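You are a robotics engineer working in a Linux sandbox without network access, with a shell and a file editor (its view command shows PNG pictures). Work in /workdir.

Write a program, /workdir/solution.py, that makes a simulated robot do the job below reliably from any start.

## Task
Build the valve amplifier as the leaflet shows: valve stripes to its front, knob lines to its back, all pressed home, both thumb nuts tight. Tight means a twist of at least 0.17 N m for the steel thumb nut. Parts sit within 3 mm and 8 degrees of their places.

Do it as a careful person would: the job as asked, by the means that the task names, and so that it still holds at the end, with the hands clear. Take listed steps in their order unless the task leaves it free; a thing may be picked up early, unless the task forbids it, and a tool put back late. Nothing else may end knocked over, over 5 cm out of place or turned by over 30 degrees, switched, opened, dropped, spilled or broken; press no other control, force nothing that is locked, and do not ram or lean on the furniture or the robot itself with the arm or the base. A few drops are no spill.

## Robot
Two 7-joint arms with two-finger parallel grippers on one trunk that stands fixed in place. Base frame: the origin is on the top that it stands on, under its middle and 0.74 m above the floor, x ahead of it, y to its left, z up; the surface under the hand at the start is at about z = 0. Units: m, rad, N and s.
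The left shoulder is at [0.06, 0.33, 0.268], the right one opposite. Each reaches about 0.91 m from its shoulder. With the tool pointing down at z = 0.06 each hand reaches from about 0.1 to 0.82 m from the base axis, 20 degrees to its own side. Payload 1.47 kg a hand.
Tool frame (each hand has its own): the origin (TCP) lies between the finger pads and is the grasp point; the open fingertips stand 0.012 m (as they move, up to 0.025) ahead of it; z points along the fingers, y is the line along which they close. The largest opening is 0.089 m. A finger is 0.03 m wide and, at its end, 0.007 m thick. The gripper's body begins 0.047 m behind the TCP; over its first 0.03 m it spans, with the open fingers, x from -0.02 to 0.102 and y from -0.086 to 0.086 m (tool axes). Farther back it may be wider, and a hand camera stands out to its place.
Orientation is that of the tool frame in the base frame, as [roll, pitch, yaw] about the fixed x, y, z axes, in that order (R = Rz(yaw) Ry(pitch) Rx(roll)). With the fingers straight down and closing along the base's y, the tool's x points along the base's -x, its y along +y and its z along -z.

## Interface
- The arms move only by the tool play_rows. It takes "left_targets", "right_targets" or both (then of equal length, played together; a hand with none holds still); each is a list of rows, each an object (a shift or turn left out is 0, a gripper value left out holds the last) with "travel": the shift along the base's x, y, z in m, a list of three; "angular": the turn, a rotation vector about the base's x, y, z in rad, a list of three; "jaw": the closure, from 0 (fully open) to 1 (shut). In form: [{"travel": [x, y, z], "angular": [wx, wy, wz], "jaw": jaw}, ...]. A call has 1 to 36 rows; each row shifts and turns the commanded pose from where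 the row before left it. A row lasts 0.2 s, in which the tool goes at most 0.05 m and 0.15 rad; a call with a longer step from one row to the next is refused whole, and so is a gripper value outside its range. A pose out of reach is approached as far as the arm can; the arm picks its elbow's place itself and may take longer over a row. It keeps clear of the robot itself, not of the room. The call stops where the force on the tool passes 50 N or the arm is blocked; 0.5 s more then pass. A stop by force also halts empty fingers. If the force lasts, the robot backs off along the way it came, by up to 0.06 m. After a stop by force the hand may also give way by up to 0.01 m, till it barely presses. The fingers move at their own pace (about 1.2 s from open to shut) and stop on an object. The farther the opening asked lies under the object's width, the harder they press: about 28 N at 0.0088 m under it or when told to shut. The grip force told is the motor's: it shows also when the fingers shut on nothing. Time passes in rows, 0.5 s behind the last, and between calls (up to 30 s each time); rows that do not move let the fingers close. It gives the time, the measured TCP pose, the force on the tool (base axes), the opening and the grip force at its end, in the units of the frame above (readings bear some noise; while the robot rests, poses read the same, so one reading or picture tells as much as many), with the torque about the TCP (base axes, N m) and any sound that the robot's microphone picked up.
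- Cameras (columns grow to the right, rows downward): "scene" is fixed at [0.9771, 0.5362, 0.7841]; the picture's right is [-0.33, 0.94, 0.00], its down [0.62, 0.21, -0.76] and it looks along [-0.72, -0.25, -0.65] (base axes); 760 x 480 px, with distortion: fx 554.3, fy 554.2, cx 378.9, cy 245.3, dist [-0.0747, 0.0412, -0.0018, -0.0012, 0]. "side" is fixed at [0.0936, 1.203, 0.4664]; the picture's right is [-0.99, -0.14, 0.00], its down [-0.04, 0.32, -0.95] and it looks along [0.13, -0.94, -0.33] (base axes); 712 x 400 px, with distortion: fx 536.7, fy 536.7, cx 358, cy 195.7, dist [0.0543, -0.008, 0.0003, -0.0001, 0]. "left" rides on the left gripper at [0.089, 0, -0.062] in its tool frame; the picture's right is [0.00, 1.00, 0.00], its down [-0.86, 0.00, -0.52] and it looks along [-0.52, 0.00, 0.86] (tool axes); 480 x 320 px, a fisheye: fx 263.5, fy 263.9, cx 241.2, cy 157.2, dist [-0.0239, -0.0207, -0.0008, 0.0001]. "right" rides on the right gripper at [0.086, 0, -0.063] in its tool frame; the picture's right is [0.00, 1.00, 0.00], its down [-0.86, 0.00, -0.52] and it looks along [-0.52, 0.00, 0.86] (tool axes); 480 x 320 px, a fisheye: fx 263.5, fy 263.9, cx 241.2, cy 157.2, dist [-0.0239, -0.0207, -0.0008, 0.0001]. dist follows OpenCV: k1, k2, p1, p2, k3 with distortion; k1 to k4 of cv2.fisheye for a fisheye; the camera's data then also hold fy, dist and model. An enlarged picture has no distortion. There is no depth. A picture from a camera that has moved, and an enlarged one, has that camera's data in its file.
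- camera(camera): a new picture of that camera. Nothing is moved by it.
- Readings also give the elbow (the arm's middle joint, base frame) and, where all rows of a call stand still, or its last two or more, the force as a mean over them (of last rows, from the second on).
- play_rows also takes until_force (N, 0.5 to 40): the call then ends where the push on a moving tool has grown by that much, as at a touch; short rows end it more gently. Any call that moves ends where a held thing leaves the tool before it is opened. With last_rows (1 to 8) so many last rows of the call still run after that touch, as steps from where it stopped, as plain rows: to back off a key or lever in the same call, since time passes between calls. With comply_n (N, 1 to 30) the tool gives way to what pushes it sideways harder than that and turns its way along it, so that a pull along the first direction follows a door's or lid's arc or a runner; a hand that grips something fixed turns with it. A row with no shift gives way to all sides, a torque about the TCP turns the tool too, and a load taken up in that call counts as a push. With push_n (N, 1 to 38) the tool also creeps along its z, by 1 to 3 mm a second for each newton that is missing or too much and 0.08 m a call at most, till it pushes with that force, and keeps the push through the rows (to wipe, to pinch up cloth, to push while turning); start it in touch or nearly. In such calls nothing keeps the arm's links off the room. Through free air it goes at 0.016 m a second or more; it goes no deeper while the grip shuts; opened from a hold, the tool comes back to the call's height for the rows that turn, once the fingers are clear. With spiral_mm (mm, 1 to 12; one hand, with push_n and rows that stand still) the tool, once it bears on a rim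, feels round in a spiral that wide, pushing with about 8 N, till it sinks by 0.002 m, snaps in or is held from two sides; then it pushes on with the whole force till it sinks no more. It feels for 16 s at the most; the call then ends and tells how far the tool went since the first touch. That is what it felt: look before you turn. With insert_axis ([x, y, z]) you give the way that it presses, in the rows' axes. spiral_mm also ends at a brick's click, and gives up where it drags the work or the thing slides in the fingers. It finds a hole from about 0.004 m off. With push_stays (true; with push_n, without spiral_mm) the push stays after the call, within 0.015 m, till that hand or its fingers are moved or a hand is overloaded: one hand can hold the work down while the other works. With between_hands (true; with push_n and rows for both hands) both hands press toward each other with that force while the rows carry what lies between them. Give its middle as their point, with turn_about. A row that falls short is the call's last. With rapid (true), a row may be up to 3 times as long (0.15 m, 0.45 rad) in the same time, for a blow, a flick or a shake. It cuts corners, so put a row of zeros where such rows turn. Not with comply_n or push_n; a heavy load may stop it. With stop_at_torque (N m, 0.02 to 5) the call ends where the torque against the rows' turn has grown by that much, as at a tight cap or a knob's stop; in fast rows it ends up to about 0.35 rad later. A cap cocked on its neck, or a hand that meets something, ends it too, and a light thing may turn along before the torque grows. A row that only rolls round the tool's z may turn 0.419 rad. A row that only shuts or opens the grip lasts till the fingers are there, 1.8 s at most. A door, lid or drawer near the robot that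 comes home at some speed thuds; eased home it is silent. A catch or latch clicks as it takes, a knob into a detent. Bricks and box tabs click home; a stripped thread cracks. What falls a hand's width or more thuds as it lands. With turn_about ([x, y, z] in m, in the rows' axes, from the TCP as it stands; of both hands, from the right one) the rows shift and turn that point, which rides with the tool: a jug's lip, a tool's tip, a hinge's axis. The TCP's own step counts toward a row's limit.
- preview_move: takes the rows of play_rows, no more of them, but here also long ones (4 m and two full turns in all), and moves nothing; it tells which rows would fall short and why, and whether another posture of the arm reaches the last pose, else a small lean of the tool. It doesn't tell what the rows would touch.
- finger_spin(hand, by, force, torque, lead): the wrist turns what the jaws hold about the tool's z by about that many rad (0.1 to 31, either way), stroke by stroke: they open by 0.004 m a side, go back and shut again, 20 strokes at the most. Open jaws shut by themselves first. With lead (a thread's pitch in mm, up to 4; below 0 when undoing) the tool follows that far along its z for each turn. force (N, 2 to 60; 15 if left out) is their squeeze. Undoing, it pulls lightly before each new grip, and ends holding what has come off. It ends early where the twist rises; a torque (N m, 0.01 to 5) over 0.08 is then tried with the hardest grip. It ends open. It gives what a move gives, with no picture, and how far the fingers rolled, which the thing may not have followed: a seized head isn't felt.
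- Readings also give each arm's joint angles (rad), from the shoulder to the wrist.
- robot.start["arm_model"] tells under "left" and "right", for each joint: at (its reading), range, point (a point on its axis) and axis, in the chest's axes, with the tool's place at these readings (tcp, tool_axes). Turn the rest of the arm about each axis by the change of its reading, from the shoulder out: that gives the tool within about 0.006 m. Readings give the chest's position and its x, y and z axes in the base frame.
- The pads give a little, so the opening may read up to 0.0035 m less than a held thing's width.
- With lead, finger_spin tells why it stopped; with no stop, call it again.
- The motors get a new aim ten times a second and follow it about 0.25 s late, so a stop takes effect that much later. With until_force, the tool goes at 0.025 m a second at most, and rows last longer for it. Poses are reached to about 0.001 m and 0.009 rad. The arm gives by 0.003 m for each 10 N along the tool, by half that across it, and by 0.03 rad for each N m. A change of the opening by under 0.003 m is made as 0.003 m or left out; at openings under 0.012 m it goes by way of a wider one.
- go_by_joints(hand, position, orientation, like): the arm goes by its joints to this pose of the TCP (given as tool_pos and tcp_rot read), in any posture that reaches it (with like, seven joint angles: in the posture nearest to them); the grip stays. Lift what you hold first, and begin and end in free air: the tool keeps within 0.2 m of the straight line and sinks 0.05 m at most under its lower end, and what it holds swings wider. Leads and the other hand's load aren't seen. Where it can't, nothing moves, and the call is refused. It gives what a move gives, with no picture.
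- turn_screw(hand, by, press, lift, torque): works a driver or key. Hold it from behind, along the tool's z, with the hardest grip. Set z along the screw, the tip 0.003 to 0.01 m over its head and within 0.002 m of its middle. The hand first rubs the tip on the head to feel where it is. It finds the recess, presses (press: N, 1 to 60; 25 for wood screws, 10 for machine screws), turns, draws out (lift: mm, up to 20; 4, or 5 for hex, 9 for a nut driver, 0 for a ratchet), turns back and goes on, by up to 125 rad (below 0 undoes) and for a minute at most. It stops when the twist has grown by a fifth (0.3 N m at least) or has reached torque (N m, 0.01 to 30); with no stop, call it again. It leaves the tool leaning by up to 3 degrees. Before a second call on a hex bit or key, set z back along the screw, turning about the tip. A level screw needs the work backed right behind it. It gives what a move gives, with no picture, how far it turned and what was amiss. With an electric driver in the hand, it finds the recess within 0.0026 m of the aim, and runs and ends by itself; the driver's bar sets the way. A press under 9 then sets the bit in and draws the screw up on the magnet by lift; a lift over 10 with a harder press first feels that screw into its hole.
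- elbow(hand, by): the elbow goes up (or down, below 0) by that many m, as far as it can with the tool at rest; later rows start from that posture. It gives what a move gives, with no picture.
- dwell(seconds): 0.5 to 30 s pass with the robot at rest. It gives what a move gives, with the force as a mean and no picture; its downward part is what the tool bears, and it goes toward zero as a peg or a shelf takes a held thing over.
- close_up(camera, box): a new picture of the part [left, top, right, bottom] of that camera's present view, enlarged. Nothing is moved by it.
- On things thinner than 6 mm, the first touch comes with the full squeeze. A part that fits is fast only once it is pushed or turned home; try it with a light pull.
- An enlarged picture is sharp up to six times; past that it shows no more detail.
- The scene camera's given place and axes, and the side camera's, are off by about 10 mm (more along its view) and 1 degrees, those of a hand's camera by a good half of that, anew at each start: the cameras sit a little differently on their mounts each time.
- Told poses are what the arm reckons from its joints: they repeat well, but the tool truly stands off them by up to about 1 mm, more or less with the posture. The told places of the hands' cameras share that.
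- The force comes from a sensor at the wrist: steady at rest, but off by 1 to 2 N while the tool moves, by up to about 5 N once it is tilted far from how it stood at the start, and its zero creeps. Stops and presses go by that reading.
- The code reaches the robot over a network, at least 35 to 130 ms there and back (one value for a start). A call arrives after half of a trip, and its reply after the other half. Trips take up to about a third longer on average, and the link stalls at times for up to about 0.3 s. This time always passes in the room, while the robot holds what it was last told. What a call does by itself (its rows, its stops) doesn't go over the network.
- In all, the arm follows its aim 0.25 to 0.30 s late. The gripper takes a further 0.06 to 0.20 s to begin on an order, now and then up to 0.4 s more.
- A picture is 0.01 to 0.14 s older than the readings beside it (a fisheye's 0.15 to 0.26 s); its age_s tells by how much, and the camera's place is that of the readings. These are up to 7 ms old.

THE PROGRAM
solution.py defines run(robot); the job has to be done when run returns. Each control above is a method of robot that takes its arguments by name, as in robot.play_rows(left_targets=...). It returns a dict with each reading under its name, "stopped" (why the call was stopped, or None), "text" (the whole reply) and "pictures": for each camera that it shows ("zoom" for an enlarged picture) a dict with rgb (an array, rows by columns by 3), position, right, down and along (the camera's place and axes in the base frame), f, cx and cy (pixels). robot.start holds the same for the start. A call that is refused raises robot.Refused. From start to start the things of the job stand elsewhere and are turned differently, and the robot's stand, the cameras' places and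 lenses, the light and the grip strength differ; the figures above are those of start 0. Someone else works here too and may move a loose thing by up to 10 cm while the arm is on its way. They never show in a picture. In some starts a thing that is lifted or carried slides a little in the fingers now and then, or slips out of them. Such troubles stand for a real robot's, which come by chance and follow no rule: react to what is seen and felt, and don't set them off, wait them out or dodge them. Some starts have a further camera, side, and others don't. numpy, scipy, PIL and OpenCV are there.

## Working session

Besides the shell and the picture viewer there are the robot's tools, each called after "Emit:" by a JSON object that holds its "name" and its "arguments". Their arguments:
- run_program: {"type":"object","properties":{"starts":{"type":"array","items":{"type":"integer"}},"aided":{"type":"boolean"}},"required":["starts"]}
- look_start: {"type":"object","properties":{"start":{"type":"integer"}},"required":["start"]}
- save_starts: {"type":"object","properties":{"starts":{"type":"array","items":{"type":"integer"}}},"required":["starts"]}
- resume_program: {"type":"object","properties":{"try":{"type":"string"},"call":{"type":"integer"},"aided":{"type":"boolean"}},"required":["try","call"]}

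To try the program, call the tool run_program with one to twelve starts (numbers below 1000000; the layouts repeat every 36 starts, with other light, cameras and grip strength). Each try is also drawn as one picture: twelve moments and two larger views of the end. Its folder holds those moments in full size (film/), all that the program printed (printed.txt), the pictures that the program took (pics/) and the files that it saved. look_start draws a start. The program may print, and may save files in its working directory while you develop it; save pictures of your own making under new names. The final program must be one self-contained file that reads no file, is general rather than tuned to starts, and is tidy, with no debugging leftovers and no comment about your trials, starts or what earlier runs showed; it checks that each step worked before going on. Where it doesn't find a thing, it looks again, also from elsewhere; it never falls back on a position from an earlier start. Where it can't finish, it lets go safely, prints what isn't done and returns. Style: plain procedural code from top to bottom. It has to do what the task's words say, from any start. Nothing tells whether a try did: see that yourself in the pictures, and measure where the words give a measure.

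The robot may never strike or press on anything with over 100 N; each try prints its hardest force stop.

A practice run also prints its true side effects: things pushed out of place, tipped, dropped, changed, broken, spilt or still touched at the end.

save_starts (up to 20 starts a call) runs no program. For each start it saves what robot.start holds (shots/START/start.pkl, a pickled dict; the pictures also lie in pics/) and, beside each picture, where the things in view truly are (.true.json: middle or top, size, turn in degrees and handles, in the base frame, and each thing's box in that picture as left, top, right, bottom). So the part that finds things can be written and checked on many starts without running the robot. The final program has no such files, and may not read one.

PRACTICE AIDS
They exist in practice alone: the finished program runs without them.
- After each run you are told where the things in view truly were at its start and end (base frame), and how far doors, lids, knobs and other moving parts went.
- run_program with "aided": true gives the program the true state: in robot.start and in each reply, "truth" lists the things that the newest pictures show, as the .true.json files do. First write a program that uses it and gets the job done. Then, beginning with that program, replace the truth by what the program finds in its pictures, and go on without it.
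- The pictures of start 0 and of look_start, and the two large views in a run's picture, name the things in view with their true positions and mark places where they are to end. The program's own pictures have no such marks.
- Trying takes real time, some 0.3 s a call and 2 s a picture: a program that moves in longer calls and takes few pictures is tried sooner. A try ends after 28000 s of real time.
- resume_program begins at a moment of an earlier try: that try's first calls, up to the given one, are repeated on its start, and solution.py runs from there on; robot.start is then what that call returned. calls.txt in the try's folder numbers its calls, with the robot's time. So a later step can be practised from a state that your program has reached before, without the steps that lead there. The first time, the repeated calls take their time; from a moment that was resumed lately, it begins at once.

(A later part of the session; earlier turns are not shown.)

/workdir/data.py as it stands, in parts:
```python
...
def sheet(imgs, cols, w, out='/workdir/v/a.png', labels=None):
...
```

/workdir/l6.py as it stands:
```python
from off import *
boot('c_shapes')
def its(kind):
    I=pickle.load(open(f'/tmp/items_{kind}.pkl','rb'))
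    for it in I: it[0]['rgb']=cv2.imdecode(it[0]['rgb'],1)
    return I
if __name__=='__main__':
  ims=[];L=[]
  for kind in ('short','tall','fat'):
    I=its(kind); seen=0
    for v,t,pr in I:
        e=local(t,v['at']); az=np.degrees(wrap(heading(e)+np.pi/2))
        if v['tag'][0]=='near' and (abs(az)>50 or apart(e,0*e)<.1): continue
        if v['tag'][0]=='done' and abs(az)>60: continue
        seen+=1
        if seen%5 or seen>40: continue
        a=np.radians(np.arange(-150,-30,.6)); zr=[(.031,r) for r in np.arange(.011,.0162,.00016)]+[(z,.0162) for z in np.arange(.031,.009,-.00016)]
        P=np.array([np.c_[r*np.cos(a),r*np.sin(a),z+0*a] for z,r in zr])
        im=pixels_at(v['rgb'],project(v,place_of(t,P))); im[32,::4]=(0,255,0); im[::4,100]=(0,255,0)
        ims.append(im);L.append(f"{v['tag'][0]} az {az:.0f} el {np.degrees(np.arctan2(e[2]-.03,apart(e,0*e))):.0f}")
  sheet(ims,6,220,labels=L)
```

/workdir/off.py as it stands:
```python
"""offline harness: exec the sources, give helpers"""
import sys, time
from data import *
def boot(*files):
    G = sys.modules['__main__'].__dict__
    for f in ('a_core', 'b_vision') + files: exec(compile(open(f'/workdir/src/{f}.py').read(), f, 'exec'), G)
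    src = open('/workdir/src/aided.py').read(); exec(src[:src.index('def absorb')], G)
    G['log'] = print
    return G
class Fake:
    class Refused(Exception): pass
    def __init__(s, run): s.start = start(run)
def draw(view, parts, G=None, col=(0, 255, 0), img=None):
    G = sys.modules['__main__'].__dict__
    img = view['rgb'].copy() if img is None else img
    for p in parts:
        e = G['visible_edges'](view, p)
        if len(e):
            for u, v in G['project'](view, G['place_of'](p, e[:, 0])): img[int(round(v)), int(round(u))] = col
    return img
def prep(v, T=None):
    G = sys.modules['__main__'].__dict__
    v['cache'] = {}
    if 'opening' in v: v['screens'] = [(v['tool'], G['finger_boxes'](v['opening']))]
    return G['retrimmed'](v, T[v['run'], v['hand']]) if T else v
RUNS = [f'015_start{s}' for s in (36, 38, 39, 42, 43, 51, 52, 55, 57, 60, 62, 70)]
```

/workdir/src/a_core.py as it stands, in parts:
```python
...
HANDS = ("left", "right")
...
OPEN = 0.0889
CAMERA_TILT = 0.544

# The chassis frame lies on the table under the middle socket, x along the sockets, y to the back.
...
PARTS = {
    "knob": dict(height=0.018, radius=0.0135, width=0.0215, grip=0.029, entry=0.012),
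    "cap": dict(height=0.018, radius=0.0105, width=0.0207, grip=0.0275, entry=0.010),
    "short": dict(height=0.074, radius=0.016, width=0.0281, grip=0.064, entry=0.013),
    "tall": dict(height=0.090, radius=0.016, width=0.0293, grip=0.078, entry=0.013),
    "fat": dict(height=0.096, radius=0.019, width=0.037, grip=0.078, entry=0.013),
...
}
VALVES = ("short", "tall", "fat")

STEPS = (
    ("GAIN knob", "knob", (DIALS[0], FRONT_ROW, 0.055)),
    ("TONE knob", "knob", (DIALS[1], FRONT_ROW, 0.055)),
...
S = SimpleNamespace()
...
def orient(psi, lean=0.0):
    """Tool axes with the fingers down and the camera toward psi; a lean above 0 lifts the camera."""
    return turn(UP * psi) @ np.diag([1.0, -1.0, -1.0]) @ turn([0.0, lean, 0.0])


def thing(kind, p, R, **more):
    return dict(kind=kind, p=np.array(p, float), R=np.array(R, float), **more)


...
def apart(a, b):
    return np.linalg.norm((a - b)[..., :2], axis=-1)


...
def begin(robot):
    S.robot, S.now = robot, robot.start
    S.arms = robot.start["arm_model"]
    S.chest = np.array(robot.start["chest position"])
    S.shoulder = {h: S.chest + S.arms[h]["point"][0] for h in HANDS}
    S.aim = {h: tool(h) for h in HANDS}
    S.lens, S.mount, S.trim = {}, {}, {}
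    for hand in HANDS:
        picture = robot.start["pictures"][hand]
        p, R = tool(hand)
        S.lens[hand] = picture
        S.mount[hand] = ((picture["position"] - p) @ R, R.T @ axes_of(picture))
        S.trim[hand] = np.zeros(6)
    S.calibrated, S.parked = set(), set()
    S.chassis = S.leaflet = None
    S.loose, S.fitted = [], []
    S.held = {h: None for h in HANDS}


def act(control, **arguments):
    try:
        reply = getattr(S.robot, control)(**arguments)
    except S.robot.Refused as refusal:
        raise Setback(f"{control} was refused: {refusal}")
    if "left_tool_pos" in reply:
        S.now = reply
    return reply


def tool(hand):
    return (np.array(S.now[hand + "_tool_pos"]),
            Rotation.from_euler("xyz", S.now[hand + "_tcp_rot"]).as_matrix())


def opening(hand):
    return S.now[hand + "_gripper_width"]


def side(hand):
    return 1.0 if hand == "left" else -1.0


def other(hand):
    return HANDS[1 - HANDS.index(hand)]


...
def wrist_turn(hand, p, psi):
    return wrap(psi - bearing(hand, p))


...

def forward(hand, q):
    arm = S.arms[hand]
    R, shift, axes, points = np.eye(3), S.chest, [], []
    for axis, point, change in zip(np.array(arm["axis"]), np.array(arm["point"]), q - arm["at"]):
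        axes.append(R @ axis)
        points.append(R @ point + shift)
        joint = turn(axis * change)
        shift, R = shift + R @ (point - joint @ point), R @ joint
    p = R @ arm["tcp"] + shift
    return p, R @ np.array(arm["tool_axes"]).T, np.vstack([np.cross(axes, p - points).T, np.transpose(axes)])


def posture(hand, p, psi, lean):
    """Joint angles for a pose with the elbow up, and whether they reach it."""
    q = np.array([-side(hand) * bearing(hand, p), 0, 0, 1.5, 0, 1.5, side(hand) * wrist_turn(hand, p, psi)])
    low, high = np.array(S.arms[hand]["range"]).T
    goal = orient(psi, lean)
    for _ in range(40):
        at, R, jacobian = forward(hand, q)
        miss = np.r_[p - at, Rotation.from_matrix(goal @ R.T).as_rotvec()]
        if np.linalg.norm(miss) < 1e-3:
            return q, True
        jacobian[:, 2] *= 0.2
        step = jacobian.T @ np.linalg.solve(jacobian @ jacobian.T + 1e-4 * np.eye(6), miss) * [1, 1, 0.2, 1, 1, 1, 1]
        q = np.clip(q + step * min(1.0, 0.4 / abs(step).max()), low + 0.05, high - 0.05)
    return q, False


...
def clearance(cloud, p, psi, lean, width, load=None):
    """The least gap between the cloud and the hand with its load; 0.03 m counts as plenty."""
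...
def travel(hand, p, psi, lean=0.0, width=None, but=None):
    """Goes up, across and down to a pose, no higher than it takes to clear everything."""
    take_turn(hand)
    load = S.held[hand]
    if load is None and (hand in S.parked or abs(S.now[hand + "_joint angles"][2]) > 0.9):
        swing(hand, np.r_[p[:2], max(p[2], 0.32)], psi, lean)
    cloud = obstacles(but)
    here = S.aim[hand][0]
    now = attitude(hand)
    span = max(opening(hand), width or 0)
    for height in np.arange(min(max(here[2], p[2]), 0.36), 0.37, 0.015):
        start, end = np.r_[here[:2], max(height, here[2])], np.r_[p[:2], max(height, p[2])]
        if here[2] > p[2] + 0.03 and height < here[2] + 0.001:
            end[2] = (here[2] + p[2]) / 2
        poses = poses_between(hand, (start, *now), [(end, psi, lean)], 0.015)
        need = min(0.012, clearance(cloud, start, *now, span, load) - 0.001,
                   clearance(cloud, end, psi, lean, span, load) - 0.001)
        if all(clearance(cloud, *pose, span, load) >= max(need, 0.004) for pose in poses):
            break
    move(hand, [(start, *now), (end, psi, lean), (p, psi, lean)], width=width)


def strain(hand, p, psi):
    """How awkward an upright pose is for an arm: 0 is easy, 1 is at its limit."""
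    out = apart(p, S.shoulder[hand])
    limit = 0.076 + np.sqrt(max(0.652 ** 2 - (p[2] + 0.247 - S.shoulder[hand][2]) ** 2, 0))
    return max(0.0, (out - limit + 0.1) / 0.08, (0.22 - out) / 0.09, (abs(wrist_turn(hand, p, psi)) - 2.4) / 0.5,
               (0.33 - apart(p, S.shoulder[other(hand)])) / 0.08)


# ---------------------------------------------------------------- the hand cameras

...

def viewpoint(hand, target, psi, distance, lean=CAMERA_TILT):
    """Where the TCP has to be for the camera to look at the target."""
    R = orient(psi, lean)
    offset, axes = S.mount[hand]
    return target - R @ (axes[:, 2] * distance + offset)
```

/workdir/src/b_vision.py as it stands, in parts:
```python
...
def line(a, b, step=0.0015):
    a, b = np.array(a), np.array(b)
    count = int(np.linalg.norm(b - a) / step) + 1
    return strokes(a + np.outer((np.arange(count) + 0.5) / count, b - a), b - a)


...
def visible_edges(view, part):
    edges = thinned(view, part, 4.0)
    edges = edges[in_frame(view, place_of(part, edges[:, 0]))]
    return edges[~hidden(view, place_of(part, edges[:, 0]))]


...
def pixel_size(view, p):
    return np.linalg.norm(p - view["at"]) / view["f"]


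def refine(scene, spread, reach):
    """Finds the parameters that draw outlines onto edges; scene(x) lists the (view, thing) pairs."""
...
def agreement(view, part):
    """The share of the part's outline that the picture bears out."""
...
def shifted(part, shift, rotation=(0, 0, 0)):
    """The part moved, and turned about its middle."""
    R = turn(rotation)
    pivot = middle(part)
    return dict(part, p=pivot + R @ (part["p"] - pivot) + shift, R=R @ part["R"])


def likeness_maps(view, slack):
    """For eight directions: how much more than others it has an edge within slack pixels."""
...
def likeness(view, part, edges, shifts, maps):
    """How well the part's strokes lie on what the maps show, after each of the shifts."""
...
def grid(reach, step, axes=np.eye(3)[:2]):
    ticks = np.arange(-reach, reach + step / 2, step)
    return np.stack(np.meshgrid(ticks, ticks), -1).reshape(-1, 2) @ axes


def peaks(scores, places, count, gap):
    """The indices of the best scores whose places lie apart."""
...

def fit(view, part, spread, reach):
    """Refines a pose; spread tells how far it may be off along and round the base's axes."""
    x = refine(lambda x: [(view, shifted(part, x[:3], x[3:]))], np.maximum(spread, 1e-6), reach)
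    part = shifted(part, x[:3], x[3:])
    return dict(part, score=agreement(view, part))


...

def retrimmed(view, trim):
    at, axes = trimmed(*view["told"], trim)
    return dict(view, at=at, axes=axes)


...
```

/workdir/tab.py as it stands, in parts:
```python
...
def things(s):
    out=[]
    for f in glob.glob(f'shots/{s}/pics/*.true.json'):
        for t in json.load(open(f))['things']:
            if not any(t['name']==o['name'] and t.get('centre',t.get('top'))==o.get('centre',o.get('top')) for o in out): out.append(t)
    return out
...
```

```bash
cd /workdir; cat l8.py; cat l7.py | head -40
```

```text
exec(open('l6.py').read().split('if __name__')[0])
ims=[];L=[]
for kind in ('knob','short'):
    Y=[]
    for v,t,pr in its(kind):
        if v['tag'][0]=='pick': Y.append(int(np.degrees(heading(pr['R'][:,0]))))
        t2,c=read_mark(v,t); err=np.degrees(wrap(heading(t2['R'][:,0])-heading(pr['R'][:,0])))
        if v['tag'][0]=='held' and abs(err)>3 and len(ims)<(8 if kind=='knob' else 12):
            im=draw(v,[t]); 
            for c_ in v['screens']: cv2.polylines(im,[cv2.convexHull(project(v,c_).astype(np.int32))],True,(0,128,255))
            ims.append(im); L.append(f'{c:.2f} {err:.0f}')
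    print(kind,sorted(Y))
sheet(ims,4,340,labels=L)
exec(open('l6.py').read().split('if __name__')[0])
for kind in ('knob','short','tall','fat'):
  I=its(kind)
  for ZK,ZV in ((17.8,30.8),(18.2,31.2),(18.6,31.6)):
    R=[]
    for v,t,pr in I:
        e=local(t,v['at']); az=np.degrees(wrap(heading(e)+np.pi/2))
        t2,c=read_mark(v,t,.5 if v['tag'][0]=='held' else 4); err=np.degrees(wrap(heading(t2['R'][:,0])-heading(pr['R'][:,0])))
        R.append((v['tag'][0],az,c,err,t['score']))
    for tag in ('pick','held','done'):
        A=np.array([r[1:] for r in R if r[0]==tag and r[4]>.3]); ok=abs(A[:,2])<6
        print(kind,ZK,tag,len(A),'ok',ok.sum(),'err %.1f+-%.1f'%(A[ok,2].mean(),A[ok,2].std()),'c',np.quantile(A[ok,1],[0,.1,.5]).round(2),[tuple(np.round(a[:3],2).tolist()) for a in A[~ok][np.argsort(-A[~ok,1])][:2]])
```

```bash
cd /workdir; mkdir -p old; cp src/*.py old/; python3 - <<'E'
import re
s=open('src/a_core.py').read()
def rep(a,b):
    global s
    assert s.count(a)==1,(a,s.count(a)); s=s.replace(a,b)
rep('CAMERA_TILT = 0.544\n','WRIST = 0.247  # from the TCP back to the wrist\nPAD = 0.018  # from the TCP on to where the pads bear on a part\n')
rep('width=0.0281, grip=0.064','width=0.0281, grip=0.068')
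rep('VALVES = ("short", "tall", "fat")\n','VALVES = ("short", "tall", "fat")\nMARKED = VALVES + ("knob",)\nSNAPPING = MARKED + ("cap",)\n')
rep('''    S.calibrated, S.parked = set(), set()
    S.chassis = S.leaflet = None
    S.loose, S.fitted = [], []
    S.held = {h: None for h in HANDS}
''','''    S.calibrated, S.parked = [], set()
    S.chassis = S.leaflet = None
    S.loose, S.fitted, S.vacated, S.failed_grips = [], [], [], []
    S.held = {h: None for h in HANDS}
    S.first_views, S.last_seen = {}, {}
    S.snapped = False
''')
rep('''        S.now = reply
    return reply
''','''        S.now = reply
    S.snapped |= any(line.startswith("heard") and "snap" in line for line in reply["text"].split("\\n"))
    return reply
''')
rep('''def side(hand):''','''def upward_force(hand):
    return S.now[hand + "_wrist_force"][2]


def carried(hand):
    """The hand's load, in the base frame."""
    p, R = tool(hand)
    load = S.held[hand]
    return thing(load["kind"], p + R @ load["p"], R @ load["R"])


def side(hand):''')
rep('''def forward(hand, q):
''','''def forward(hand, q):
    """The TCP, the tool's axes, the Jacobian and the joints' places at these joint angles."""
''')
rep('''    return p, R @ np.array(arm["tool_axes"]).T, np.vstack([np.cross(axes, p - points).T, np.transpose(axes)])
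''','''    jacobian = np.vstack([np.cross(axes, p - points).T, np.transpose(axes)])
    return p, R @ np.array(arm["tool_axes"]).T, jacobian, np.array(points)
''')
rep('at, R, jacobian = forward(hand, q)','at, R, jacobian, _ = forward(hand, q)')
rep('''    span = max(opening(hand), width or 0)
    for height in np.arange(min(max(here[2], p[2]), 0.36), 0.37, 0.015):
        start, end = np.r_[here[:2], max(height, here[2])], np.r_[p[:2], max(height, p[2])]
        if here[2] > p[2] + 0.03 and height < here[2] + 0.001:
            end[2] = (here[2] + p[2]) / 2
''','''    span = max(opening(hand), width or 0)
    over_valves = (0.12 + (PARTS[load["kind"]]["grip"] if load else 0.025)) * (apart(here, p) > 0.04)
    for height in np.arange(min(max(here[2], p[2], over_valves), 0.36), 0.37, 0.015):
        start, end = np.r_[here[:2], max(height, here[2])], np.r_[p[:2], max(height, p[2])]
        if here[2] > p[2] + 0.03 and height < here[2] + 0.001:
            end[2] = max((here[2] + p[2]) / 2, over_valves)
''')
a=s.index('def strain('); b=s.index('# ---------------------------------------------------------------- the hand cameras')
s=s[:a]+'''def strain(hand, p, psi, lean):
    """How awkward a nearly upright pose is for an arm: 0 is easy, 1 is at its limit."""
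    shoulder = S.shoulder[hand]
    wrist = p - WRIST * orient(psi, lean)[:, 2]
    out = apart(wrist, shoulder)
    farthest = 0.076 + np.sqrt(max(0.652 ** 2 - (wrist[2] + 0.05 - shoulder[2]) ** 2, 0))
    widest_turn = np.interp(apart(p, shoulder), [0.135, 0.16, 0.185, 0.21], [0.55, 1.05, 2.2, 2.9])
    return max(0.0, (out - farthest + 0.1) / 0.08, (0.22 - out) / 0.055,
               (abs(wrist_turn(hand, p, psi)) - widest_turn + 0.5) / 0.5,
               (0.33 - apart(p, S.shoulder[other(hand)])) / 0.08)


def awkwardness(hand, cloud, p, psi, lean, width):
    """A cost for a pose, from the arm's strain and from how near the hand comes to things."""
    effort = strain(hand, p, psi, lean)
    if effort > 1.5:
        return 100.0 + effort
    gap = clearance(cloud, p, psi, lean, width)
    return 2 * effort ** 2 + 10 * (effort > 1) + 300 * max(0, 0.012 - gap) + 20 * (gap < 0.001)


'''+s[b:]
rep('def viewpoint(hand, target, psi, distance, lean=CAMERA_TILT):','def viewpoint(hand, target, psi, lean, distance):')
open('src/a_core.py','w').write(s)

s=open('src/b_vision.py').read()
a=s.index('def fit(view'); b=s.index('def retrimmed')
s=s[:a]+'''def fit(view, part, spread, reach, axes=np.eye(3)):
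    """Refines a pose; spread tells how far it may be off along and round the three axes."""
    def moved(x):
        return shifted(part, x[:3] @ axes, x[3:] @ axes)
    best = moved(refine(lambda x: [(view, moved(x))], np.maximum(spread, 1e-6), reach))
    return dict(best, score=agreement(view, best))


def locate(view, guesses, reach, spread, tries=3, axes=np.eye(3)):
    """The best fit within reach, along the first two axes, of any of the guessed poses."""
    step = max(reach / 12, 0.0006)
    shifts = grid(reach, step, axes[:2])
    maps = likeness_maps(view, int(np.clip(round(step / pixel_size(view, guesses[0]["p"])), 2, 8)))
    scores = np.concatenate([likeness(view, guess, visible_edges(view, guess)[:120], shifts, maps) for guess in guesses])
    poses = [(guess, shift) for guess in guesses for shift in shifts]
    places = np.vstack([np.c_[shifts + guess["p"], np.tile(0.02 * guess["R"].ravel(), (len(shifts), 1))]
                        for guess in guesses])
    fits = [fit(view, shifted(*poses[k]), spread, 1.5 * step, axes) for k in peaks(scores, places, tries, 3 * step)]
    return max(fits, key=lambda part: part["score"], default=dict(guesses[0], score=0.0))


'''+s[b:]
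open('src/b_vision.py','w').write(s)
E
cat l6.py | head -30
```

```text
from off import *
boot('c_shapes')
def its(kind):
    I=pickle.load(open(f'/tmp/items_{kind}.pkl','rb'))
    for it in I: it[0]['rgb']=cv2.imdecode(it[0]['rgb'],1)
    return I
if __name__=='__main__':
  ims=[];L=[]
  for kind in ('short','tall','fat'):
    I=its(kind); seen=0
    for v,t,pr in I:
        e=local(t,v['at']); az=np.degrees(wrap(heading(e)+np.pi/2))
        if v['tag'][0]=='near' and (abs(az)>50 or apart(e,0*e)<.1): continue
        if v['tag'][0]=='done' and abs(az)>60: continue
        seen+=1
        if seen%5 or seen>40: continue
        a=np.radians(np.arange(-150,-30,.6)); zr=[(.031,r) for r in np.arange(.011,.0162,.00016)]+[(z,.0162) for z in np.arange(.031,.009,-.00016)]
        P=np.array([np.c_[r*np.cos(a),r*np.sin(a),z+0*a] for z,r in zr])
        im=pixels_at(v['rgb'],project(v,place_of(t,P))); im[32,::4]=(0,255,0); im[::4,100]=(0,255,0)
        ims.append(im);L.append(f"{v['tag'][0]} az {az:.0f} el {np.degrees(np.arctan2(e[2]-.03,apart(e,0*e))):.0f}")
  sheet(ims,6,220,labels=L)
```

```bash
cd /workdir; cat > m3.py <<'E'
from off import *
boot('c_shapes','d_find')
T = pickle.load(open('trims.pkl','rb'))
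ims=[]
for run in ('015_start36','015_start43','015_start55','015_start52'):
    begin(Fake(run))
    V=load(run, lambda d: d['tag'][0]=='pick' and d['tag'][1] in ('fat','tall'))
    ims+= [V[0]['rgb'],V[-1]['rgb']]
sheet(ims,4,340)
E
python3 m3.py
```

```text
(no output)
```

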